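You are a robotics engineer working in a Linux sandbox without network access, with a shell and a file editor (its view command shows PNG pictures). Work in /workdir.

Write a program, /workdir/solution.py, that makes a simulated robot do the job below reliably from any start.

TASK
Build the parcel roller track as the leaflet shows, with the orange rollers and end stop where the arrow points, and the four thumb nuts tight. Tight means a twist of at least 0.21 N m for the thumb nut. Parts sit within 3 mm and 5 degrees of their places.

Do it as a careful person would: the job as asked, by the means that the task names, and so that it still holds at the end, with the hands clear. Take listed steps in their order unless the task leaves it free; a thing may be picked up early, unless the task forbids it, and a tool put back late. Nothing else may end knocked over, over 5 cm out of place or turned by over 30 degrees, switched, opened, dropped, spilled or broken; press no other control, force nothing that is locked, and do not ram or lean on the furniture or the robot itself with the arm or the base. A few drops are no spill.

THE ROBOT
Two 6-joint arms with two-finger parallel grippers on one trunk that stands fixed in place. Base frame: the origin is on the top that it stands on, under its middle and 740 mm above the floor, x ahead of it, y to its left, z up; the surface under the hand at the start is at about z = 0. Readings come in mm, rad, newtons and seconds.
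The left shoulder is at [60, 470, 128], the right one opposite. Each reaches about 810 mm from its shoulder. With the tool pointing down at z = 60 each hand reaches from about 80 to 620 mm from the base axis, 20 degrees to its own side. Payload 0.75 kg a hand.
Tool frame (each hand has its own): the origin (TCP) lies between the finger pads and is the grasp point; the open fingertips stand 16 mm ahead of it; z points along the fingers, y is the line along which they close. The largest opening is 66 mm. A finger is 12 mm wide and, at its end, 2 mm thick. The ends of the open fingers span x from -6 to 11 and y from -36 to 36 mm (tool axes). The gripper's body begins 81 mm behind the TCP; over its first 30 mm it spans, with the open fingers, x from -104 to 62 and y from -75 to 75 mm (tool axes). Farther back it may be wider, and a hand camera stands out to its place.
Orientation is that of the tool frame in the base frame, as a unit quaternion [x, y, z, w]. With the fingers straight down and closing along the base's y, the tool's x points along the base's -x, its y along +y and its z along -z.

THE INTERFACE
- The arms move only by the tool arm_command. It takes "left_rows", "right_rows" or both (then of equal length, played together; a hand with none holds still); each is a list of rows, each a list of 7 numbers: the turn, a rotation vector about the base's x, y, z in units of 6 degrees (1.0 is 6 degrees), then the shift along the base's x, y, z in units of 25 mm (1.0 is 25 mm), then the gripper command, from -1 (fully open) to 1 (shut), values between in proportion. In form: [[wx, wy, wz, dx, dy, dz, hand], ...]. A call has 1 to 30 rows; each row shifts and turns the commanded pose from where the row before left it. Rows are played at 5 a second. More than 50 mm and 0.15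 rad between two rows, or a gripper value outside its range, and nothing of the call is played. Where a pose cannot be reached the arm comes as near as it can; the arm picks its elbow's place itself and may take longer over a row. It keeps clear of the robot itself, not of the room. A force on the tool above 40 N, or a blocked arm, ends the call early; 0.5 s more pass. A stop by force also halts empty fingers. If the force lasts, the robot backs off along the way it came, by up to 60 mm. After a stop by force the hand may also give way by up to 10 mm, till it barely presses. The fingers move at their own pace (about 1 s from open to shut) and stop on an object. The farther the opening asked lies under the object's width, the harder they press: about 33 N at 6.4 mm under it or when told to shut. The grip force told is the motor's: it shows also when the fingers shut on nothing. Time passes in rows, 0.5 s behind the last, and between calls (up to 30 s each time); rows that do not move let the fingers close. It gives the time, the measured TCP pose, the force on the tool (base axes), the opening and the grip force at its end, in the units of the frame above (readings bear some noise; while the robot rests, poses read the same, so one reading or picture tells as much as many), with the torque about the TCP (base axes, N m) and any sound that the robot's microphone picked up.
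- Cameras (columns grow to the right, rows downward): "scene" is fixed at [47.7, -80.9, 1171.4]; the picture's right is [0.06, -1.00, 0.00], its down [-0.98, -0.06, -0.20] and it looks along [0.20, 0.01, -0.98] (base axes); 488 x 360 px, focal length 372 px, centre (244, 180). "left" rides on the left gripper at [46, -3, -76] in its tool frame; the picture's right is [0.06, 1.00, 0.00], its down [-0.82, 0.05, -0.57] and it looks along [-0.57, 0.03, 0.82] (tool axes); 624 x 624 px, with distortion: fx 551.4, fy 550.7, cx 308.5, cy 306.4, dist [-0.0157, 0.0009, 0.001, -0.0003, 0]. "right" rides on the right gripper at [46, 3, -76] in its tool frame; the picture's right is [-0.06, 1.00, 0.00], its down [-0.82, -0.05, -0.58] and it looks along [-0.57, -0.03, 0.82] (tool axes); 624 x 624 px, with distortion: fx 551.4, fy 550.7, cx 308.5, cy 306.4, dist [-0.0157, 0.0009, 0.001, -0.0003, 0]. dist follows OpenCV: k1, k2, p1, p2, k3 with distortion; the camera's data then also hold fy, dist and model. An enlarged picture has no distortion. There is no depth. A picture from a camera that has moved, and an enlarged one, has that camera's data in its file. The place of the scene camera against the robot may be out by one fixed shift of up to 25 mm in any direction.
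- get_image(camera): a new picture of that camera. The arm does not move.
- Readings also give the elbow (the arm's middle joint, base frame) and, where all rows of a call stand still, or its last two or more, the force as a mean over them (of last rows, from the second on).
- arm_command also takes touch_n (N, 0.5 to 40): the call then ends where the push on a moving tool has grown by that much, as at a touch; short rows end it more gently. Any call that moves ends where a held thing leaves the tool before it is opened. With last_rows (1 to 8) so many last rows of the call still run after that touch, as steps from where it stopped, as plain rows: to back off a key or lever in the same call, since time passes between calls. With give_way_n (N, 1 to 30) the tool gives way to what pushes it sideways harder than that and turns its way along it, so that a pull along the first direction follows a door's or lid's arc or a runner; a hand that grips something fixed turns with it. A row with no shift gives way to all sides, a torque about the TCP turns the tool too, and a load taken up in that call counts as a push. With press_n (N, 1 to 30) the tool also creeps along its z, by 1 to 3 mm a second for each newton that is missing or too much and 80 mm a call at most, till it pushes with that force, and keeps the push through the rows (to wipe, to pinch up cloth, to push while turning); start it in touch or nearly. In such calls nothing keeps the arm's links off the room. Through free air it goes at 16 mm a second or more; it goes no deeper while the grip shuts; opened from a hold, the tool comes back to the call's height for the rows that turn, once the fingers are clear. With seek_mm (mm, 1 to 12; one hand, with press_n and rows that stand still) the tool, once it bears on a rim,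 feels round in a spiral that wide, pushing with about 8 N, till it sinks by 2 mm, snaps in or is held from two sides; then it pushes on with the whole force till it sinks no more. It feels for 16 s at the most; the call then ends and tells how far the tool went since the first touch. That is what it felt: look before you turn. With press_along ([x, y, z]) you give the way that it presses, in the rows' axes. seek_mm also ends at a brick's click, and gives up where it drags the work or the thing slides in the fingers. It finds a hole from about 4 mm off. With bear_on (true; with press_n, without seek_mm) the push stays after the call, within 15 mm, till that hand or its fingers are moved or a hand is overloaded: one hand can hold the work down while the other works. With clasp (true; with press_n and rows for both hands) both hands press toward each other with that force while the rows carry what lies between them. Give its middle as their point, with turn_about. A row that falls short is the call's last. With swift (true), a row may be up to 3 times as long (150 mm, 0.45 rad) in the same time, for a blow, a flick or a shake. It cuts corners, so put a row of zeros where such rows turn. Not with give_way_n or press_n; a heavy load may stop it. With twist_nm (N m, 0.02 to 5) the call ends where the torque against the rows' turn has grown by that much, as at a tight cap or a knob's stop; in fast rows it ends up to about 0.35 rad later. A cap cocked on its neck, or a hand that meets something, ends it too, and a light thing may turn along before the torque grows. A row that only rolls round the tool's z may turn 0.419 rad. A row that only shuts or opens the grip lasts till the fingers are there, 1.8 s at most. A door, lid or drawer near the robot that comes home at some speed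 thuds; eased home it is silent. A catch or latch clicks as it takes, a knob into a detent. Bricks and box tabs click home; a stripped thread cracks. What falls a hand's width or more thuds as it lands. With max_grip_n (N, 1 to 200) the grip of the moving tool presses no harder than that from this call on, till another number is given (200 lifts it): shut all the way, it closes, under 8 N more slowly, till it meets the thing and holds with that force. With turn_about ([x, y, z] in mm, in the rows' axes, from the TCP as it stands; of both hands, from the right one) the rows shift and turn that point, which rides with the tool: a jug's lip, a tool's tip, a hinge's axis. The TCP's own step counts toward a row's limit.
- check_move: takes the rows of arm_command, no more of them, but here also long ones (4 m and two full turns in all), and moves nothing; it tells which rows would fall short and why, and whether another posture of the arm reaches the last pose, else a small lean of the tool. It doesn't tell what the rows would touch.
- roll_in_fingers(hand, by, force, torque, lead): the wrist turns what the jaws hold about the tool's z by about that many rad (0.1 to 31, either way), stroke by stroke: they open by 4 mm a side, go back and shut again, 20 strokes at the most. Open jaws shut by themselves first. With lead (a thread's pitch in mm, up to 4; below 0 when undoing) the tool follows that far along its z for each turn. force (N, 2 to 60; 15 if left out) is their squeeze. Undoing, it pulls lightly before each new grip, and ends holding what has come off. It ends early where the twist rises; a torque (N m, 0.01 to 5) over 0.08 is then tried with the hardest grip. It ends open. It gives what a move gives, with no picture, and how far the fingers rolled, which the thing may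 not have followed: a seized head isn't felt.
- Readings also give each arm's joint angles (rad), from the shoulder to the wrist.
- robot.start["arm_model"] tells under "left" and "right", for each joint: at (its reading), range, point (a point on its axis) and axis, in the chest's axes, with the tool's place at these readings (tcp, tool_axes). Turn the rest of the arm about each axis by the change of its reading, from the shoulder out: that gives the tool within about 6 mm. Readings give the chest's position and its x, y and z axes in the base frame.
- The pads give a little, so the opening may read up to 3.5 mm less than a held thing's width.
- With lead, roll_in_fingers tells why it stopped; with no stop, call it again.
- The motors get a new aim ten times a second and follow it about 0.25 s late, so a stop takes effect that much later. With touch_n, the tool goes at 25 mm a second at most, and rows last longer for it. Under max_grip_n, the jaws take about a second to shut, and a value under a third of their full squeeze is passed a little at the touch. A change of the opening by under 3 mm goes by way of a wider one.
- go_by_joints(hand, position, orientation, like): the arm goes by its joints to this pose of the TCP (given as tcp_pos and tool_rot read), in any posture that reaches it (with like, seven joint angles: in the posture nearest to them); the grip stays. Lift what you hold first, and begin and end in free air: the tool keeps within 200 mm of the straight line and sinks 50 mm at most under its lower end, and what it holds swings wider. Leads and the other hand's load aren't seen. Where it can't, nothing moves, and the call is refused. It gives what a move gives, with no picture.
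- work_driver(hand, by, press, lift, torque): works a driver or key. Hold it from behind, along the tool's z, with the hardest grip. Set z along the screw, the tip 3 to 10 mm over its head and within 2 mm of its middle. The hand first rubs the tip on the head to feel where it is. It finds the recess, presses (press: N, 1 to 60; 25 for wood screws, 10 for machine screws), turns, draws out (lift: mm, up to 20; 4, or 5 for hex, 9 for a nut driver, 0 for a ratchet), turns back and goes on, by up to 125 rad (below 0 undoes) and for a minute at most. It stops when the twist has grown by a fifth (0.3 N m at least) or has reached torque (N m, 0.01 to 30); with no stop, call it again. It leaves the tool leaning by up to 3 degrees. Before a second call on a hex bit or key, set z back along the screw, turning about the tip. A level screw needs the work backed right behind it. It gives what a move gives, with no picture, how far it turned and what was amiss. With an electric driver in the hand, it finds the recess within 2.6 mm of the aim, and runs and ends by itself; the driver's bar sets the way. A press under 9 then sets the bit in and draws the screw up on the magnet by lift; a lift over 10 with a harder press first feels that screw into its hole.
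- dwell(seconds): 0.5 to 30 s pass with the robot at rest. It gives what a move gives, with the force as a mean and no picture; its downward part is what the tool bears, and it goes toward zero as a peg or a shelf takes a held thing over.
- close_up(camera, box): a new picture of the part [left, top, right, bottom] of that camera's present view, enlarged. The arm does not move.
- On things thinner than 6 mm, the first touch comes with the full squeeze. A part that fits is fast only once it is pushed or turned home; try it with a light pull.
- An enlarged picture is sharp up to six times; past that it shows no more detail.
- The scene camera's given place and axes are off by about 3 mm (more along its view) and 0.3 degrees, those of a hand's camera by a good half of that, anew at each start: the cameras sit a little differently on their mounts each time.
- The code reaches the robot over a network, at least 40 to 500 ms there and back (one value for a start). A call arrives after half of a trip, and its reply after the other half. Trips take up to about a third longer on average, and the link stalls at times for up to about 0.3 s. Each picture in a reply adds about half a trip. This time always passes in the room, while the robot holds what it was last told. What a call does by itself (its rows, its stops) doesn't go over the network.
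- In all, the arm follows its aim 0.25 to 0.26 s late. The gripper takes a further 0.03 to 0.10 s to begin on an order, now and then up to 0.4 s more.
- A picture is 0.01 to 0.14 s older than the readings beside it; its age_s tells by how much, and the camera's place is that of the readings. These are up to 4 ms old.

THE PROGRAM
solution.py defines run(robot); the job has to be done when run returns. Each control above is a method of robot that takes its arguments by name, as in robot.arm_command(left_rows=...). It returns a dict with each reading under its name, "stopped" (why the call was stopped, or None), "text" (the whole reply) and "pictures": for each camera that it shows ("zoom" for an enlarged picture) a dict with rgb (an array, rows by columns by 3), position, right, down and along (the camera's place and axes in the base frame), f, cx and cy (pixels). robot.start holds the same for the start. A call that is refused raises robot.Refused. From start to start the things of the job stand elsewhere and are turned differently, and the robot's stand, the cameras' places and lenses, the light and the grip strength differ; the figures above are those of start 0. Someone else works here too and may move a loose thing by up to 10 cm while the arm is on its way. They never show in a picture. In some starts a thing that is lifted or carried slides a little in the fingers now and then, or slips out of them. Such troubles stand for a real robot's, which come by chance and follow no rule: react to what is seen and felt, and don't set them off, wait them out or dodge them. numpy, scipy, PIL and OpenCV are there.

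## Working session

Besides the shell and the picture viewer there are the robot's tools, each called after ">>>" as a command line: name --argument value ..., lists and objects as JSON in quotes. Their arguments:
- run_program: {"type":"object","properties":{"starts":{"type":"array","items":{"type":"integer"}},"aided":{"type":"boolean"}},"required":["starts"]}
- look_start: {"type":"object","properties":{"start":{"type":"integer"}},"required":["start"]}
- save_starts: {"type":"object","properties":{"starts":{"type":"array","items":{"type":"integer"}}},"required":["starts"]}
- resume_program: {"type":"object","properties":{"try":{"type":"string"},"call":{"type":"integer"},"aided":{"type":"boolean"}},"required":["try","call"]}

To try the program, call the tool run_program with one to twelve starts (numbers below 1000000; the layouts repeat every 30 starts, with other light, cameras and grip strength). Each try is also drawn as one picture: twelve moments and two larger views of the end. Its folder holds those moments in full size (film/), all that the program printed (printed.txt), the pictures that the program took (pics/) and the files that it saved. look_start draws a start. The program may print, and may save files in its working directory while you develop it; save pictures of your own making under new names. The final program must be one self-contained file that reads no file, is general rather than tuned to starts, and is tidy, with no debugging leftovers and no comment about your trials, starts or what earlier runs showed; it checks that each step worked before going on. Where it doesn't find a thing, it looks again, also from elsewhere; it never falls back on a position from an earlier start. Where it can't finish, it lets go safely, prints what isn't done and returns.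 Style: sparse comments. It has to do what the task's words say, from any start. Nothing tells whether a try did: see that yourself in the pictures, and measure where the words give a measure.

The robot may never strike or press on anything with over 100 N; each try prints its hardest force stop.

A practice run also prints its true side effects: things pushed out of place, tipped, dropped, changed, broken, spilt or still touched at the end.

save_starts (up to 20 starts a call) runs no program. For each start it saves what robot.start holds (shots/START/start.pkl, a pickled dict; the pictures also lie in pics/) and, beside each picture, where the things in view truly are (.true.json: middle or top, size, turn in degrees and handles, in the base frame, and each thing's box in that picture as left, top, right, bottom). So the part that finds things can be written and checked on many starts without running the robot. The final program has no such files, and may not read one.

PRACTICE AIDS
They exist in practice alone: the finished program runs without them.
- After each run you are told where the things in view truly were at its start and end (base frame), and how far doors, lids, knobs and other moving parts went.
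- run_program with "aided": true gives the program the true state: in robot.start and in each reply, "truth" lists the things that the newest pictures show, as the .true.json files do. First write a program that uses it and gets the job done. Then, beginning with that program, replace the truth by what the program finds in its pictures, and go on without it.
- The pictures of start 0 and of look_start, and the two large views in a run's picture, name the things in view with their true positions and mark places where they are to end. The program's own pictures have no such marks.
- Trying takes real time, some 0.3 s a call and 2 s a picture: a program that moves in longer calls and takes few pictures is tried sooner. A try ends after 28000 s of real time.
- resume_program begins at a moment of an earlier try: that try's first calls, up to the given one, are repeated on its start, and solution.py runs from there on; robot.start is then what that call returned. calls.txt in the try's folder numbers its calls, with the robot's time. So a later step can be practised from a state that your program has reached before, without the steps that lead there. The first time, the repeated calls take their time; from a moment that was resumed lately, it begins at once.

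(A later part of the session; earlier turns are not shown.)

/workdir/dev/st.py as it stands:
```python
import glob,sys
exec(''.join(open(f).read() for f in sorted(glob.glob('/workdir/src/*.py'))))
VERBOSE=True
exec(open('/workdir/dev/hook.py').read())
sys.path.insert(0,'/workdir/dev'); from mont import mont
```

```bash
cd /workdir && ls && wc -l src/*.py && cat dev/mk.sh && cat dev/v6.py
```

```text
dev
pics
runs
shots
solution.py
src
src_030
src_035
src_039
start0
view
    93 src/a_base.py
   208 src/b_shapes.py
   187 src/c_view.py
   184 src/d_arm.py
   360 src/e_world.py
   241 src/f_find.py
   280 src/g_plan.py
   196 src/h_rig.py
   664 src/i_job.py
  2413 total
#!/bin/bash
# usage: mk.sh [extra python file]
cd /workdir; cat src/*.py > solution.py
printf '\nVERBOSE = True\nRESUME = None\nEXPERIMENT = lambda job: job.build()\n' >> solution.py
cat dev/hook.py >> solution.py
[ -n "$1" ] && cat "$1" >> solution.py
python3 -c "import ast;ast.parse(open('/workdir/solution.py').read())"
exec(open('/workdir/dev/st.py').read())
_c = Shape.contour; LIM = [2.]
def contour(self, k, eye):
    X, out, shown, crease = _c(self, k, eye)
    E = self.E[k]; f2 = (E[:, 9:12] * unit(eye - self.X[k])).sum(1)
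    return X, out, shown & ~((E[:, 12] == BRASS) & (f2 < -LIM[0])), crease
Shape.contour = contour
rows = []
for run in sorted(glob.glob('runs/051_*') + glob.glob('runs/040_start12[0-46-9]')):
    J, n = load(sorted(glob.glob(run + '/state_*_end.pkl'))[-1]); W = J.world
    for f in sorted(glob.glob(run + '/snap/*.pkl'))[5:200:3]:
        v, _, _ = snap(W, f)
        if v.camera == 'scene': continue
        keep = W.save()
        for nut in W.of('nut'):
            if nut.lost or nut.holder is not None: continue
            Tc = W.camera(v)[0]; d = unit(Tc[:3, 3] - nut.T[:3, 3]); u = v.pixels(apply(inv(Tc), nut.T[:3, 3]))
            if not v.within(u, 40) or d[2] < .8: continue
            row = [np.degrees(np.arccos(d[2]))]
            for LIM[0] in 2., .96, .93, .88:
                W.restore(keep); W.lay(nut, nut.T); W.observe(v, [nut]); row += [*W.rate([v], nut)]
            W.restore(keep)
            if row[2] >= 20: rows.append(row)
R = np.array(rows)
for a, b in (0, 5), (5, 10), (10, 15), (15, 20), (20, 25), (25, 30), (30, 40):
    k = (R[:, 0] >= a) & (R[:, 0] < b)
    print(a, b, k.sum(), [(np.percentile(R[k, i], [10, 50]).round(2), int(np.median(R[k, i + 1]))) for i in (1, 3, 5, 7)])
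```

```bash
cd /workdir && cat src/a_base.py src/b_shapes.py
```

```text
"""Builds the parcel roller track. Lengths are in mm, angles in rad."""
import os
from collections import namedtuple

os.environ.setdefault('OPENBLAS_NUM_THREADS', '1')

import cv2
import numpy as np
from scipy.linalg import block_diag
from scipy.optimize import linear_sum_assignment
from scipy.spatial import ConvexHull
from scipy.spatial.transform import Rotation

cv2.setNumThreads(1)
PI = np.pi
DEG = PI / 180


# ---------------------------------------------------------------- poses

def pose(p=(0, 0, 0), R=None):
    T = np.eye(4)
    T[:3, 3] = p
    if R is not None:
        T[:3, :3] = R
    return T


def turn(axis, angle):
    """Rotation about x, y or z, or a stack of them."""
    i, j = {'x': (1, 2), 'y': (2, 0), 'z': (0, 1)}[axis]
    T = np.tile(np.eye(4), np.shape(angle) + (1, 1))
    T[..., i, i] = T[..., j, j] = np.cos(angle)
    T[..., j, i] = np.sin(angle)
    T[..., i, j] = -np.sin(angle)
    return T


def shift(x=0., y=0., z=0.):
    return pose((x, y, z))


def flat(x, y, z, yaw):
    return shift(x, y, z) @ turn('z', yaw)


def inv(T):
    return np.linalg.inv(T)


def exp6(x):
    return pose(x[:3], cv2.Rodrigues(np.array(x[3:], float))[0])


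def log6(T):
    return np.r_[T[:3, 3], Rotation.from_matrix(T[:3, :3]).as_rotvec()]


def apply(T, X):
    return np.asarray(X, float) @ np.swapaxes(T[..., :3, :3], -1, -2) + (T[:3, 3] if T.ndim == 2 else T[..., None, :3, 3])


def adjoint(T):
    """Maps a small motion in the frame T to the same motion about the base's origin."""
    R, A = T[:3, :3], np.zeros((6, 6))
    A[:3, :3] = A[3:, 3:] = R
    A[:3, 3:] = np.cross(T[:3, 3], R.T).T
    return A


def norm(v):
    return np.linalg.norm(v, axis=-1)


def unit(v):
    return v / np.maximum(norm(v), 1e-12)[..., None]


def wrap(a):
    return (a + PI) % (2 * PI) - PI


def yaw_of(T):
    return np.arctan2(T[1, 0], T[0, 0])


def between(A, B, t):
    """Poses on the straight way from A to B."""
    d = log6(inv(A) @ B)
    return np.array([A @ exp6(d * k) for k in t])


DOWN = turn('y', PI)


# ---------------------------------------------------------------- the kit

TABLE, GREY, RED, BLUE, YELLOW, BLACK, STEEL, ORANGE, WOOD, BRASS, ROBOT, HOLE = range(12)
CORNER, ROD, DECAL = range(3)
# Under its thread, a stud widens in a step.
STUD_X, STUD_Y, STUD_TOP, STUD_STEP = 142., 60., 78., 62.7
PITCH, TIGHT, FIRM = 1.25, .21, .36
NOTCHES = 36. * np.arange(-3, 4)
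RACK_HEIGHT = 23.6
AXES = {'x': np.eye(3)[[1, 2, 0]], 'y': np.array([[1., 0, 0], [0, 0, 1], [0, -1, 0]]), 'z': np.eye(3)}


def circle(r, centre=(0, 0), n=32):
    a = np.arange(n) * 2 * PI / n
    return r * np.c_[np.cos(a), np.sin(a)] + centre


def rect(x0, x1, y0, y1):
    return np.array([[x0, y0], [x1, y0], [x1, y1], [x0, y1]], float)


def prism(poly, lo, hi, axis='z'):
    return np.array([[*p, z] for p in poly for z in (lo, hi)]) @ AXES[axis]


class Shape:
    """Convex solids, which hide and block, and the edges that a camera sees."""

    def __init__(self, rough=.17):
        self.solids, self.edges, self.boxes, self.rounding = [], [], [], []
        self.rough = rough

    def solid(self, points, material, axis='z', radius=0.):
        planes = np.unique(ConvexHull(points).equations.round(5), axis=0)
        self.solids.append((planes[:, :3], -planes[:, 3], material))
        self.boxes.append([np.min(points, 0), np.max(points, 0)])
        self.rounding.append((AXES[axis], radius))
        return self

    def edge(self, a, b, n1, n2, material, kind, radius=0.):
        self.edges.append(np.r_[a, b, n1, n2, material, kind, radius])

    def outline(self, poly, lo, hi, material, radius, axis='z', sides=True, bottom=True):
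        M = AXES[axis]
        d = unit(np.roll(poly, -1, 0) - poly)
        n = np.c_[d[:, 1], -d[:, 0], 0 * d[:, 0]] @ M
        for i, (a, b) in enumerate(zip(poly, np.roll(poly, -1, 0))):
            for z, face in [(hi, M[2])] + [(lo, -M[2])] * bottom:
                self.edge(np.r_[a, z] @ M, np.r_[b, z] @ M, n[i], face, material, CORNER, radius)
            if sides and d[i - 1, 0] * d[i, 1] > d[i - 1, 1] * d[i, 0]:
                self.edge(np.r_[a, lo] @ M, np.r_[a, hi] @ M, n[i - 1], n[i], material, CORNER, radius)
        return self

    def box(self, x, y, height, material, radius, bottom=True):
        poly = rect(-x, x, -y, y)
        return self.solid(prism(poly, 0, height), material).outline(poly, 0, height, material, radius, bottom=bottom)

    def rod(self, r, lo, hi, material, radius, centre=(0, 0), axis='z'):
        M = AXES[axis]
        self.solid(prism(circle(1.02 * r, centre, 12), lo, hi, axis), material, axis, r)
        for a, b in (lo, hi), (hi, lo):
            self.edge(np.r_[centre, a] @ M, np.r_[centre, b] @ M, M[0], M[1], material, ROD, r)
        return self if radius is None else self.outline(circle(r, centre), lo, hi, material, radius, axis, sides=False)

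    def stud(self, centre):
        rim = np.c_[circle(3, centre, 24), np.full(24, STUD_TOP)]
        for a, b in zip(rim, np.roll(rim, -1, 0)):
            self.edge(a, b, unit(np.cross(unit(b - a), [0, 0, 1]) + [0, 0, 1]), [0, 0, 1], STEEL, CORNER)
        return self.rod(3.9, 10, STUD_TOP - 2, STEEL, None, centre).solid(prism(circle(3.1, centre, 8), 70, STUD_TOP), STEEL)

    def decal(self, poly, z, material, up=1):
        for a, b in zip(poly, np.roll(poly, -1, 0)):
            d = unit(b - a)
            self.edge(np.r_[a, z], np.r_[b, z], [0, 0, up], [d[1], -d[0], 0], material, DECAL)
        return self

    def holes(self, r, xs, top):
        for x in xs:
            self.decal(circle(r, (x, 0)), top, HOLE).decal(circle(r, (x, 0)), 0, HOLE, -1)
        return self

    def done(self):
        self.boxes = np.array(self.boxes)
        self.lo, self.hi = self.boxes[:, 0].min(0), self.boxes[:, 1].max(0)
        self.middle, self.size = (self.lo + self.hi) / 2, norm(self.hi - self.lo) / 2
        if self.edges:
            E = np.array(self.edges)
            length = norm(E[:, 3:6] - E[:, :3])
            n = np.maximum(1, length.round()).astype(int)
            t = np.concatenate([(np.arange(k) + .5) / k for k in n])[:, None]
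            self.E, self.step = np.repeat(E, n, 0), np.repeat(length / n, n)
            self.X = self.E[:, :3] * (1 - t) + self.E[:, 3:6] * t
            self.tangent = unit(self.E[:, 3:6] - self.E[:, :3])
            self.rank = np.arange(len(t)) * 0.6180339887 % 1
            self.skin = self.X[self.rank < self.step / 12]
        return self

    def contour(self, k, eye):
        """The edge points k seen from eye: place, outward direction, whether shown, whether an inner crease."""
        E, X = self.E[k], self.X[k]
        n1, n2, kind, r = E[:, 6:9], E[:, 9:12], E[:, 13:14], E[:, 14:]
        v = unit(eye - X)
        f1, f2 = (n1 * v).sum(1, keepdims=True), (n2 * v).sum(1, keepdims=True)
        crease = (kind == CORNER) & (f1 > 0) & (f2 > 0)
        out = unit(np.cross(self.tangent[k], v))
        side = (out * np.where(crease, n1 - n2, np.where(kind == DECAL, n2, n1 + n2))).sum(1, keepdims=True)
        out = np.where((side < 0) & (kind != ROD), -out, out)
        shown = (kind == ROD) | (f1 > .15 * (kind == DECAL)) | (kind == CORNER) & (f2 > 0)
        X = X - (kind == CORNER) * r * (n1 + n2) / (1 + (n1 * n2).sum(1, keepdims=True))
        shown &= ~crease | ~np.isin(E[:, 12:13], (BLACK, BRASS))
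        return X + r * np.where(crease, unit(n1 + n2), out), out, shown[:, 0], crease[:, 0]


def bed_shape():
    arrow = np.array([[-108.3, -10], [52.7, -10], [52.7, -29.7], [113.1, 0], [52.7, 29.7], [52.7, 10], [-108.3, 10]])
    s = Shape().box(160, 75, 10, GREY, .9, bottom=False).decal(arrow, 10.35, RED)
    s.solid(prism(arrow[[0, 1, 5, 6]], 1, 10.35), RED).solid(prism(arrow[2:5], 1, 10.35), RED)
    for centre in rect(-STUD_X, STUD_X, -STUD_Y, STUD_Y):
        s.stud(centre)
    return s.done()


def rail_shape():
    w, c, floor = 3.5, 1.5, 19.7
    poly = [(-156, 0), (156, 0), (156, 30)]
    for x in NOTCHES[::-1]:
        poly += [(x + w + c, 30), (x + w, 30 - c), (x + w, floor), (x - w, floor), (x - w, 30 - c), (x - w - c, 30)]
    s = Shape().outline(np.array(poly + [(-156, 30)], float), -9, 9, BLUE, .55, 'y')
    s.solid(prism(rect(-156, 156, -9, 9), 0, floor), BLUE)
    for a, b in zip(np.r_[-156, NOTCHES + w], np.r_[NOTCHES - w, 156]):
        tooth = [(a, floor), (b, floor), (b, 30 - c), (b - c * (b < 156), 30), (a + c * (a > -156), 30), (a, 30 - c)]
        s.solid(prism(tooth, -9, 9, 'y'), BLUE)
    return s.holes(4.75, (-STUD_X, STUD_X), 30).done()


def roller_shape(material):
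    s = Shape(.25).rod(10, -46.1, 46.1, material, .6, axis='x').rod(9, -49.1, 49.1, BLACK, .4, axis='x')
    return s.rod(3, -66, 66, STEEL, .4, axis='x').done()


def nut_shape():
    head = circle(14, n=12) @ turn('z', 15 * DEG)[:2, :2]
    s = Shape(.3).solid(prism(head, 5, 15), BRASS, radius=14).outline(head, 5, 15, BRASS, .3)
    return s.rod(7.7, 0, 5, BRASS, .1).holes(4.3, [0], 15).done()


def block(x0, x1, y0, y1, z0, z1, material=ROBOT, shape=None):
    return (shape or Shape()).solid(prism(rect(x0, x1, y0, y1), z0, z1), material)


SHAPES = {
    'bed': bed_shape(),
    'rail': rail_shape(),
    'steel': roller_shape(STEEL),
    'orange': roller_shape(ORANGE),
    'bar': Shape().box(156, 8, 16, YELLOW, .5).holes(4.75, (-STUD_X, STUD_X), 16).done(),
    'stop': Shape().box(74, 9, 12, RED, .5).box(30, 13, 24, BLACK, 3, bottom=False).holes(4.75, (-STUD_Y, STUD_Y), 12).done(),
    'spacer': Shape().rod(9.5, 0, 12, BLACK, .4).holes(4.65, [0], 12).done(),
    'nut': nut_shape(),
}
COUNT = {'bed': 1, 'rail': 2, 'bar': 2, 'stop': 1, 'orange': 2, 'steel': 5, 'nut': 4, 'spacer': 2}
NAMES = {'rail': 'notched rail', 'steel': 'steel roller', 'orange': 'brake roller', 'bar': 'guide bar', 'stop': 'end stop',
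         'spacer': 'spacer', 'nut': 'thumb nut'}
GOALS = {
    'rail': [shift(0, y, 10.6) for y in (-STUD_Y, STUD_Y)],
    'steel': [flat(x, 0, 33.3, PI / 2) for x in NOTCHES[:5]],
    'orange': [flat(x, 0, 33.3, PI / 2) for x in NOTCHES[5:]],
    'bar': [shift(0, y, 40.6) for y in (-STUD_Y, STUD_Y)],
    'stop': [flat(STUD_X, 0, 56.6, PI / 2)],
    'spacer': [shift(-STUD_X, y, 56.6) for y in (-STUD_Y, STUD_Y)],
    'nut': [shift(x, y, 68.6) for x, y in rect(-STUD_X, STUD_X, -STUD_Y, STUD_Y)],
}
ROLLERS, ROUND = ('steel', 'orange'), ('spacer', 'nut')
BEAMS = {'rail': BLUE, 'bar': YELLOW, 'stop': RED}
# For each kind, the sections to hold it by: width, bottom, top, the fingertips' height over the bottom, offsets along it.
SECTIONS = {'rail': [(18, 0, 30, 6, (0, 18, -18, 54, -54, 90, -90))], 'bar': [(16, 0, 16, 4, (0, 18, -18, 54, -54, 90, -90))],
            'stop': [(26, 0, 24, 5, (0, 12, -12)), (18, 0, 12, 3, (48, -48))], 'steel': [(20, -10, 10, 2, (0,))],
            'orange': [(20, -10, 10, 2, (0,))], 'spacer': [(19, 0, 12, 2.5, (0,))], 'nut': [(27, 0, 15, 3, (0,))]}
RACK = block(-66, 66, -29, 29, 0, 6, WOOD)
RACK = block(52, 62, -29, 29, 0, 27, WOOD, block(-62, -52, -29, 29, 0, 27, WOOD, RACK)).done()
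MAST = Shape().rod(50, 0, 55, ROBOT, None).rod(37, 0, 105, ROBOT, None).rod(19, 0, 700, ROBOT, None).done()
FOOT = Shape().rod(112, 0, 40, ROBOT, None).rod(62, 0, 175, ROBOT, None).done()
LEAFLET = block(0, 150, -216, 216, 0, 320).done()

# A finger's cross-sections in the tool frame: z, x from, x to, inner y, outer y.
FINGER = np.array([[16, -3, 8, 0, 2], [-36, -22, 24, 3.8, 23.5], [-54, -29, 29, 5.3, 26.5], [-81, -21, 21, 7, 26.5]])
PALM = block(-30, 30, -77, 77, -125, -81, shape=block(-40, 40, -40, 40, -245, -125))
PALM = block(-128, -30, -26, 26, -142, -84, shape=block(30, 62, -12, 12, -92, -66, shape=PALM)).done()
LINK = block(-36, 36, -36, 36, 0, 300, shape=block(-60, 60, -50, 50, -55, 55)).done()


def rests(kind):
    """How a round part may lie: upright, on its head, or on its side."""
    across, _, height = SECTIONS[kind][0][:3]
    ways = [(height / 2, tilt, yaw) for tilt in (0, 180) for yaw in (0, 10, -10)][:6 if kind == 'nut' else 1]
    ways += [(across / 2, 90, yaw) for yaw in range(0, 360, 20)]
    return [flat(0, 0, z, yaw * DEG) @ turn('y', tilt * DEG) @ shift(z=-height / 2) for z, tilt, yaw in ways]


def finger_shape(side, grow=1.2):
    points = [[x, side * y, z + grow] for z, x0, x1, y0, y1 in FINGER
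              for x in (x0 - grow, x1 + grow) for y in (y0 - grow / 2, y1 + grow)]
    return Shape().solid(np.array(points), ROBOT).done()


FINGERS = {side: finger_shape(side) for side in (-1, 1)}
```

```bash
cd /workdir && cat src/c_view.py src/d_arm.py
```

```text
# ---------------------------------------------------------------- pictures

# For each material, the ranges of log(red/green), log(blue/green) and brightness, with the table as white.
LOOK = np.float32([
    [-.12, .16, -.22, .12, .40, 1.5],
    [-.20, .08, -.08, .20, .12, .72],
    [.60, 1.5, -.30, .20, .15, 1.1],
    [-.95, -.25, .35, 1.0, .08, .95],
    [.03, .36, -1.5, -.55, .20, 1.3],
    [-.20, .20, -.20, .20, .00, .36],
    [-.25, .30, -.45, .25, .22, 2.2],
    [.50, 1.1, -1.3, -.45, .20, 1.2],
    [.12, .42, -.58, -.22, .18, 1.1],
    [.15, .55, -1.5, -.55, .18, 1.3],
    [-.20, .20, -.20, .20, .00, .45],
    [-2., 2.0, -2.0, 2.0, .00, 2.0]])


def traits(colour):
    q = np.log(np.maximum(colour, 0) + np.float32(.04))
    return q[..., 0] - q[..., 1], q[..., 2] - q[..., 1], (colour[..., 0] + colour[..., 1] + colour[..., 2]) / 3


def likeness(seen, material, give=(.12, .12, .1)):
    B = LOOK[material]
    return np.exp(-.5 * sum((np.maximum(np.maximum(B[..., 2 * i] - t, t - B[..., 2 * i + 1]), 0) / give[i]) ** 2
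                            for i, t in enumerate(seen)))


def cast(eye, rays, bodies):
    """Depth, material and body that each ray meets first."""
    depth = eye[2] / np.maximum(-rays[:, 2], 1e-6)
    material, who = np.zeros(len(rays), int), np.full(len(rays), -1)
    ahead = unit(rays)
    for i, (shape, T) in enumerate(bodies):
        c = apply(T, shape.middle) - eye
        k = np.flatnonzero(ahead @ c >= np.sqrt(c @ c - shape.size ** 2)) if norm(c) > shape.size else np.arange(len(rays))
        o, d = (eye - T[:3, 3]) @ T[:3, :3], rays[k] @ T[:3, :3] + 1e-9
        t0, t1 = (shape.lo - o) / d, (shape.hi - o) / d
        inside = np.maximum(np.minimum(t0, t1).max(1), 0) < np.maximum(t0, t1).min(1)
        k, d = k[inside], d[inside]
        for normals, offsets, m in shape.solids if len(k) else ():
            slope = normals @ d.T + 1e-12
            t = (offsets - normals @ o)[:, None] / slope
            near, far = np.where(slope < 0, t, 0).max(0), np.where(slope > 0, t, 1e9).min(0)
            hit = (near > 0) & (near < far) & (near < depth[k])
            depth[k[hit]], material[k[hit]], who[k[hit]] = near[hit], m, i
    return depth, material, who


class View:
    def __init__(self, camera, picture):
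        self.camera, self.rgb = camera, np.asarray(picture['rgb'], np.uint8)
        self.size = np.array(self.rgb.shape[1::-1])
        self.f = np.array([picture['f'], picture.get('fy') or picture['f']], float)
        self.c = np.array([picture['cx'], picture['cy']]) - .5
        self.k = np.zeros(5) if picture.get('dist') is None else np.array(picture['dist'], float)
        U, _, V = np.linalg.svd(np.c_[picture['right'], picture['down'], picture['along']])
        self.given = pose(picture['position'], U @ V)

    def pixels(self, Xc):
        x = Xc[..., :2] / np.maximum(Xc[..., 2:], 1e-3)
        r2, p = np.minimum((x * x).sum(-1, keepdims=True), 4), self.k[[3, 2]]
        return (x * (1 + r2 * (self.k[0] + r2 * self.k[1]) + 2 * (x @ p)[..., None]) + r2 * p) * self.f + self.c

    def rays(self, u):
        x = np.c_[(u - self.c) / self.f, np.ones(len(u))]
        for _ in range(2):
            x[:, :2] += (u - self.pixels(x)) / self.f
        return x

    def within(self, u, margin=4):
        return ((u >= margin) & (u <= self.size - 1 - margin)).all(-1)

    def balance(self, Tc, bodies, white):
        """Scales the colours so that the table is white; gives the table's colour."""
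        u = np.stack(np.meshgrid(*[np.linspace(3, n - 4, 36).astype(int) for n in self.size]), -1).reshape(-1, 2)
        rays = self.rays(u) @ Tc[:3, :3].T
        depth, _, who = cast(Tc[:3, 3], rays, bodies)
        X = Tc[:3, 3] + rays * depth[:, None]
        colour = self.rgb[u[:, 1], u[:, 0]] + 1.
        tinted = colour / (white if white is not None else colour.mean())
        plain = (who < 0) & (abs(X[:, 0] - 280) < 280) & (abs(X[:, 1]) < 560) & (colour.min(1) > 12)
        plain &= np.ptp(tinted, axis=1) < (.35 if white is None else .18) * tinted.mean(1)
        if white is not None:
            plain &= tinted.mean(1) > .68
        if plain.sum() > 60 or white is None:
            colour = colour[plain if plain.any() else ...]
            level = colour.sum(1)
            white = np.median(colour[(level >= np.percentile(level, 55)) & (level <= np.percentile(level, 92))], 0)
        self.image = (self.rgb / white).astype(np.float32)
        return white

    def samples(self, Tc, bodies, wanted, gap=7):
        """Points on those edges of the wanted bodies that this picture should show."""
        found = [np.zeros((0, 12))]
        for i in wanted:
            shape, T = bodies[i]
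            M = inv(Tc) @ T
            centre = apply(M, shape.middle)
            reach = shape.size * self.f[0] / max(centre[2] - shape.size, 1)
            if centre[2] < -shape.size or centre[2] > shape.size and not self.within(self.pixels(centre), -1.5 * reach):
                continue
            spacing = np.clip(shape.size * self.f[0] / max(centre[2], 20) / 8, 2, gap)
            k = np.flatnonzero(shape.rank < self.f[0] / np.maximum(apply(M, shape.X)[:, 2], 20) * shape.step / spacing)
            X, out, shown, crease = shape.contour(k, inv(M)[:3, 3])
            Xc = apply(M, X)
            u = self.pixels(Xc)
            along = 10 * (self.pixels(apply(M, X + .1 * shape.tangent[k])) - u)
            n = unit(along[:, ::-1] * [1, -1])
            n *= np.sign(((self.pixels(apply(M, X + .1 * out)) - u) * n).sum(1, keepdims=True))
            keep = shown & (Xc[:, 2] > 20) & self.within(u) & (shape.rank[k] < norm(along) * shape.step[k] / spacing)
            found.append(np.c_[np.full(len(k), i), X, u, n, Xc[:, 2], crease, shape.E[k, 12:14]][keep])
        A = np.vstack(found)
        body, u, n, z, material, kind = A[:, 0], A[:, 4:6], A[:, 6:8], A[:, 8], A[:, 10], A[:, 11]
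        off = n * np.maximum(2.5, .6 * self.f[0] / z)[:, None]
        depth, met, who = (a.reshape(3, -1) for a in
                           cast(Tc[:3, 3], self.rays(np.vstack([u - off, u + off, u])) @ Tc[:3, :3].T, bodies))
        keep = (who[0] == body) & ((met[0] == material) | (kind == DECAL)) & ((met[1] == material) == (A[:, 9] > 0))
        keep &= (depth[2] > z - np.where(kind == ROD, 12, 4)) & ((depth[1] > z - 3) | (who[1] == body))
        S = dict(body=body.astype(int), X=A[:, 1:4], u=u, n=n, z=z, inner=material.astype(int), outer=met[1])
        return {name: a[keep] for name, a in S.items()}

    def match(self, S, u, reach):
        """Looks across each sample for its edge, up to reach pixels from u; gives the offsets and how well they fit."""
        R = int(np.ceil(reach.max()))
        k = np.arange(-R - 3, R + 4, dtype=np.float32)
        u, n = np.float32(u), np.float32(S['n'])
        P = sum(cv2.remap(self.image, u[:, :1] + n[:, :1] * k + a * n[:, 1:], u[:, 1:] + n[:, 1:] * k - a * n[:, :1],
                          cv2.INTER_LINEAR, borderMode=cv2.BORDER_REPLICATE) for a in (-1.2, 0, 1.2)) / 3
        slope = np.sqrt(((P[:, 2:] - P[:, :-2]) ** 2).sum(2)) / 2
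        before, g, after = slope[:, 1:-3], slope[:, 2:-2], slope[:, 3:-1]
        i, j = np.nonzero((g >= before) & (g > after) & (g > .012) & (abs(k[3:-3]) <= reach[:, None] + .5))
        inner, outer, beyond = S['inner'][i], S['outer'][i], traits(P[i, j + 6])
        fits = likeness(beyond, outer)
        distinct = (inner != outer) & (inner != STEEL) & (inner != HOLE) & (outer != STEEL)
        fits = np.where(distinct, np.maximum(fits, .3) * (1.05 - likeness(beyond, inner) * (1 - fits)),
                        np.maximum(fits, .3 * (inner == STEEL)))
        fits *= likeness(traits(P[i, j]), inner) * g[i, j] / (g[i, j] + .04)
        score = np.zeros(g.shape)
        score[i, j] = fits * np.exp(-.6 * (k[3:-3][j] / reach[i]) ** 2)
        i, j = np.arange(len(g)), score.argmax(1)
        a, b, c = before[i, j], g[i, j], after[i, j]
        return j - R + np.clip(.5 * (a - c) / np.minimum(a - 2 * b + c, -1e-6), -.5, .5), score[i, j] * (score[i, j] > .08)

    def best_shift(self, sets, reach):
        """Of several sets of samples, the one that a shift of up to reach pixels lays best on the picture."""
        step = int(np.clip(reach // 16, 2, 6))
        R = int(reach // step) + 1
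        small = traits(cv2.resize(self.image, None, fx=1 / step, fy=1 / step, interpolation=cv2.INTER_AREA))
        maps = [np.pad(likeness(small, m), R + 4, constant_values=.3) for m in range(HOLE)]
        best = (-1, 0, np.zeros(2))
        for index, S in enumerate(sets):
            k = np.flatnonzero((S['inner'] != S['outer']) & (S['inner'] != HOLE))
            k = k[::len(k) // 300 + 1]
            a, b = ((S['u'][k] + s * (step + 1) * S['n'][k] + .5) // step + 4 for s in (-1, 1))
            total = np.zeros((2 * R + 1,) * 2)
            for (x, y), (p, q), m in zip(a.astype(int), b.astype(int), S['inner'][k]):
                total += maps[m][y:y + 2 * R + 1, x:x + 2 * R + 1] * (1 - maps[m][q:q + 2 * R + 1, p:p + 2 * R + 1])
            total /= len(k) + 10
            if total.max() > best[0]:
                best = (total.max(), index, (np.array(np.unravel_index(total.argmax(), total.shape))[::-1] - R) * step)
        return best

    def from_above(self, Tc, xs, ys, z):
        """The picture laid on the level plane at height z, and where it covers that plane."""
        M = inv(Tc).astype(np.float32)
        Xc = np.float32(xs)[:, None, None] * M[:3, 0] + np.float32(ys)[None, :, None] * M[:3, 1] + (z * M[:3, 2] + M[:3, 3])
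        u = self.pixels(Xc).astype(np.float32)
        return cv2.remap(self.image, u, None, cv2.INTER_LINEAR), self.within(u, 1) & (Xc[..., 2] > 30)


def stitch(whole, tiles):
    """One large picture from enlarged parts of a fixed camera's view."""
    views = [View('scene', t) for t in tiles]
    f = views[0].f[0]
    corners = np.array([[(-v.c * f / v.f), ((v.size - v.c) * f / v.f)] for v in views])
    centre, size = -corners[:, 0].min(0), np.ptp(corners.reshape(-1, 2), axis=0).astype(int)
    rgb = np.zeros((size[1], size[0], 3), np.uint8)
    for v in [View('scene', whole)] + views:
        s = f / v.f[0]
        M = np.c_[s * np.eye(2), centre - s * v.c]
        cover = cv2.warpAffine(np.full(v.rgb.shape[:2], 255, np.uint8), M, tuple(size)) == 255
        rgb[cover] = cv2.warpAffine(v.rgb, M, tuple(size), flags=cv2.INTER_CUBIC, borderMode=cv2.BORDER_REPLICATE)[cover]
    return View('scene', dict(whole, rgb=rgb, f=f, fy=f, dist=None, cx=centre[0] + .5, cy=centre[1] + .5))


# ---------------------------------------------------------------- the arms

JOINTS = [0, 1, 3, 4, 5, 6]
# What is learnt about an arm, in groups of six: its joints' zeros, its foot, its sag, its camera's mount, and the rest.
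ZERO, BASE, SAG, MOUNT, REST = (slice(6 * i, 6 * i + 6) for i in range(5))
ARM_DOUBT = np.r_[.03, .02, .025, .06, .05, .05, 2, 2, 2, .005, .005, .005, 0, .0006, .003, .008, .008, 0,
                  1.5, 1.5, 1.5, .004, .004, .004, .3, .3, .3, .001, .001, .001]
WEIGHTS = np.array([1., .9, .9]) * 9.81e-3


def finger_points():
    z = 16 - np.array([0, 3, 7, 11, 16, 22, 29, 37, 46, 56, 70, 85])
    x0, x1, y0, y1 = (np.interp(-z, -FINGER[:, 0], FINGER[:, i]) for i in range(1, 5))
    return np.vstack([np.c_[x0 + (x1 - x0) * t, side * y, z]
                      for side in (-1, 1) for y, n in ((y0, 3), (y1, 5)) for t in np.linspace(0, 1, n)])


FINGER_POINTS = finger_points()
SPREAD = np.repeat([[0, -.5, 0], [0, .5, 0]], len(FINGER_POINTS) // 2, 0)
PALM_BALLS = np.array([[0, y, -108, 35] for y in (-56, -19, 19, 56)] + [
    [-55, 0, -113, 35], [-96, 0, -113, 37], [46, 0, -80, 19], [0, 0, -155, 48], [0, 0, -205, 50]], float)
HAND_BALLS = np.vstack([PALM_BALLS] + [[1, side * y, z, r] for side in (-1, 1)
                                       for y, z, r in ((19, 8, 12), (24, -14, 20), (32, -40, 28), (34, -64, 30))])


class Arm:
    def __init__(self, name, start):
        self.name, self.side = name, 1 if name == 'left' else -1
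        model = start['arm_model'][name]
        point = np.array(model['point'], float)
        self.shoulder = point[1] + np.round(start['chest position'])
        self.lengths = norm(point[3] - point[1]), norm(point[5] - point[3]), norm(model['tcp'] - point[5])
        self.bend = model['at'][3] - np.arccos(unit(point[3] - point[1]) @ unit(point[5] - point[3]))
        self.sign = np.where([1, 0, 0, 1, 0, 1], np.round(model['axis'][0][2]), 1)
        self.limits = np.array(model['range'])[JOINTS].T + [[.06], [-.06]]
        self.limits[0, [2, 3, 4]] = self.bend + .48, -1.6, .3
        self.limits[1, 3] = 1.6
        self.x = np.zeros(30)
        self.read(start)
        self.mount = inv(self.frames(self.a)[-1]) @ View(name, start['pictures'][name]).given
        self.squeeze, self.held, self.last_seen = -1., None, self.a
        self.drive = Drive(self)

    def read(self, reply):
        """Joint angles that fit both the joint readings and the finer reading of the TCP."""
        a = np.array(reply[self.name + '_joint angles'])[JOINTS] * self.sign
        F = self.frames(a)
        T = pose(reply[self.name + '_tcp_pos'], Rotation.from_quat(reply[self.name + '_tool_rot']).as_matrix())
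        w = 1 / np.array([.1, .1, .1, .001, .001, .001])
        J = inv(adjoint(F[-1])) @ self.twists(F) * w[:, None]
        self.a = a + np.linalg.solve(J.T @ J + np.eye(6) / .0007 ** 2, J.T @ (w * log6(inv(F[-1]) @ T)))
        self.width, self.pull = reply[self.name + '_grip_width'], -reply[self.name + '_force'][2]
        self.twist = -np.array(reply[self.name + '_moment']) @ T[:3, 2]

    def frames(self, a):
        """The frames after the six joints, and the tool's, as the robot reckons them."""
        a = np.moveaxis(np.asarray(a), -1, 0)
        steps = [turn('y', a[1] + self.bend), shift(z=self.lengths[0]) @ turn('y', a[2] - self.bend),
                 shift(z=self.lengths[1]) @ turn('z', a[3]), turn('y', a[4]), turn('z', a[5]), shift(z=self.lengths[2])]
        F = [pose(self.shoulder) @ turn('z', a[0])]
        for step in steps:
            F.append(F[-1] @ step)
        return F

    def twists(self, F):
        axes = np.array([T[:3, i] for T, i in zip(F, (2, 1, 1, 2, 1, 2))])
        return np.c_[np.cross([T[:3, 3] for T in F[:6]], axes), axes].T

    def wrist(self, T):
        return T[..., :3, 3] - self.lengths[2] * T[..., :3, 2]

    def within_reach(self, T):
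        """T, drawn towards the shoulder if it would stretch the arm too far."""
        w = self.wrist(T) - self.shoulder
        reach = max(.955 * sum(self.lengths[:2]), norm(self.wrist(self.tool()) - self.shoulder))
        return pose(unit(w) * min(0, reach - norm(w))) @ T

    def angles(self, T):
        upper, fore, _ = self.lengths
        w = self.wrist(T) - self.shoulder
        swing = np.arctan2(w[..., 1], w[..., 0])
        elbow = np.arccos(np.clip(((w * w).sum(-1) - upper ** 2 - fore ** 2) / (2 * upper * fore), -1, np.cos(.36)))
        lean = np.arctan2(norm(w[..., :2]), w[..., 2]) - np.arctan2(fore * np.sin(elbow), upper + fore * np.cos(elbow))
        M = turn('y', -lean - elbow) @ turn('z', -swing) @ T
        return np.stack([swing, lean - self.bend, elbow + self.bend, np.arctan2(M[..., 1, 2], M[..., 0, 2]),
                         np.arccos(np.clip(M[..., 2, 2], -1, 1)), np.arctan2(M[..., 2, 1], -M[..., 2, 0])], -1)

    def loads(self, a):
        """Roughly, gravity's torque on each joint."""
        F = self.frames(a)
        p = [T[..., :3, 3] for T in F]
        masses = np.stack([(p[1] + p[2]) / 2, (p[2] + p[3]) / 2, .6 * p[3] + .4 * p[6]], -2)
        torque = []
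        for i, (axis, first) in enumerate(zip((2, 1, 1, 2, 1, 2), (0, 0, 1, 2, 2, 2))):
            r = WEIGHTS[first:] @ (masses[..., first:, :] - p[i][..., None, :])
            torque.append(r[..., 0] * F[i][..., 1, axis] - r[..., 1] * F[i][..., 0, axis])
        return np.stack(torque, -1)

    def base(self):
        return pose(self.shoulder) @ exp6(self.x[BASE]) @ pose(-self.shoulder)

    def true_frames(self, a):
        B = self.base()
        F = [B @ T for T in self.frames(a + self.x[ZERO] + self.x[SAG] * self.loads(a))]
        return F[:-1] + [F[-1] @ exp6(self.x[REST])]

    def tool(self, a=None):
        """Where the tool truly is at these readings."""
        return self.true_frames(self.a if a is None else a)[-1]

    def solve(self, T):
        """The readings at which the tool is truly at T."""
        a = self.angles(inv(self.base()) @ T @ inv(exp6(self.x[REST]))) - self.x[ZERO]
        return a - self.x[SAG] * self.loads(a)

    def aside(self, swing, radius, height):
        """A posture with the hand high up, swung out to the arm's own side."""
        return self.angles(pose(self.shoulder * [1, 1, 0]) @ turn('z', self.side * swing) @ shift(radius, 0, height) @ DOWN)

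    def room(self, a):
        """How far the joints are from their limits."""
        return np.minimum(a - self.limits[0], self.limits[1] - a).min(-1)

    def bodies(self, a=None):
        F = self.true_frames(self.a if a is None else a)
        fingers = [(FINGERS[s], F[6] @ shift(y=s * self.width / 2)) for s in FINGERS]
        return fingers + [(PALM, F[6]), (LINK, F[1]), (LINK, F[2]), (FOOT, pose(self.shoulder * [1, 1, 0]))]

    def balls(self, a):
        """Centres and radii of balls that cover the arm down to the palm."""
        F = self.true_frames(a)
        along = np.outer([0, 75, 150, 225], [0, 0, 1])
        centres = np.concatenate([apply(F[6], PALM_BALLS[:, :3]), apply(F[2], along), apply(F[1], along[3:])], -2)
        return centres, np.r_[PALM_BALLS[:, 3], 66, 46, 46, 46, 46]


# For each joint: its sag for each N m of load, and how far it trails through friction at no load and for each N m.
DROOP = np.array([0, 2.55, 2.15, 10, 3.2, 0]) / 1000
FRICTION = np.array([[2.5, 3.2, 7.3, 2.3, 2.9, 2.7], [0, 1.45, 0, 5, 5, 0]]) / 1000


class Drive:
    """A Kalman filter over where an arm's command stands, a drifting offset of each joint, and each joint's friction."""

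    def __init__(self, arm):
        self.arm, self.offset, self.scale = arm, np.zeros(6), np.ones(6)
        self.P = np.diag(np.r_[np.zeros(6), np.full(6, .002), np.full(6, .25)] ** 2)
        self.resume()

    def friction(self, a):
        return FRICTION[0] + FRICTION[1] * abs(self.arm.loads(a))

    def aim(self, a, sliding):
        """The command that brings joints which slide that way to a."""
        return self.arm.frames(a - DROOP * self.arm.loads(a) - self.offset + self.scale * self.friction(a) * sliding)[-1]

    def jacobian(self):
        F = self.arm.frames(self.arm.a)
        return inv(adjoint(F[-1]) @ block_diag(F[-1][:3, :3].T, np.eye(3))) @ self.arm.twists(F)

    def resume(self):
        """After a stop, the command is one that holds the arm where it is."""
        self.command = self.aim(self.arm.a, 0)
        A = self.jacobian() * self.friction(self.arm.a) * .7
        self.P[:6] = self.P[:, :6] = 0
        self.P[:6, :6] = A @ A.T

    def learn(self, start, goal, sliding):
        a, friction, way = self.arm.a, self.friction(goal), norm(goal - start)
        size, keep = np.sqrt(friction / .003), np.exp(-way / .15 - .05)
        error = np.clip(a - goal, -.02, .02) + (1 - keep) * self.offset
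        self.offset *= keep
        self.P[6:12] *= keep
        self.P[:, 6:12] *= keep
        self.P[6:12, 6:12] += np.diag((1 - keep ** 2) * (.0023 * size) ** 2)
        k = (abs(sliding) == 1) & (((a - start) * sliding > .001) | (abs(goal - start) > .003))
        H = np.c_[inv(self.jacobian()), np.eye(6), -np.diag(friction * sliding)][k]
        gain = self.P @ H.T @ inv(H @ self.P @ H.T + np.diag((.002 * size[k]) ** 2))
        x = gain @ error[k]
        self.P -= gain @ H @ self.P
        self.command = pose(x[:3]) @ self.command @ exp6(np.r_[0, 0, 0, x[3:6]])
        self.offset, self.scale = self.offset + x[6:12], np.clip(self.scale + x[12:], .4, 2)
```

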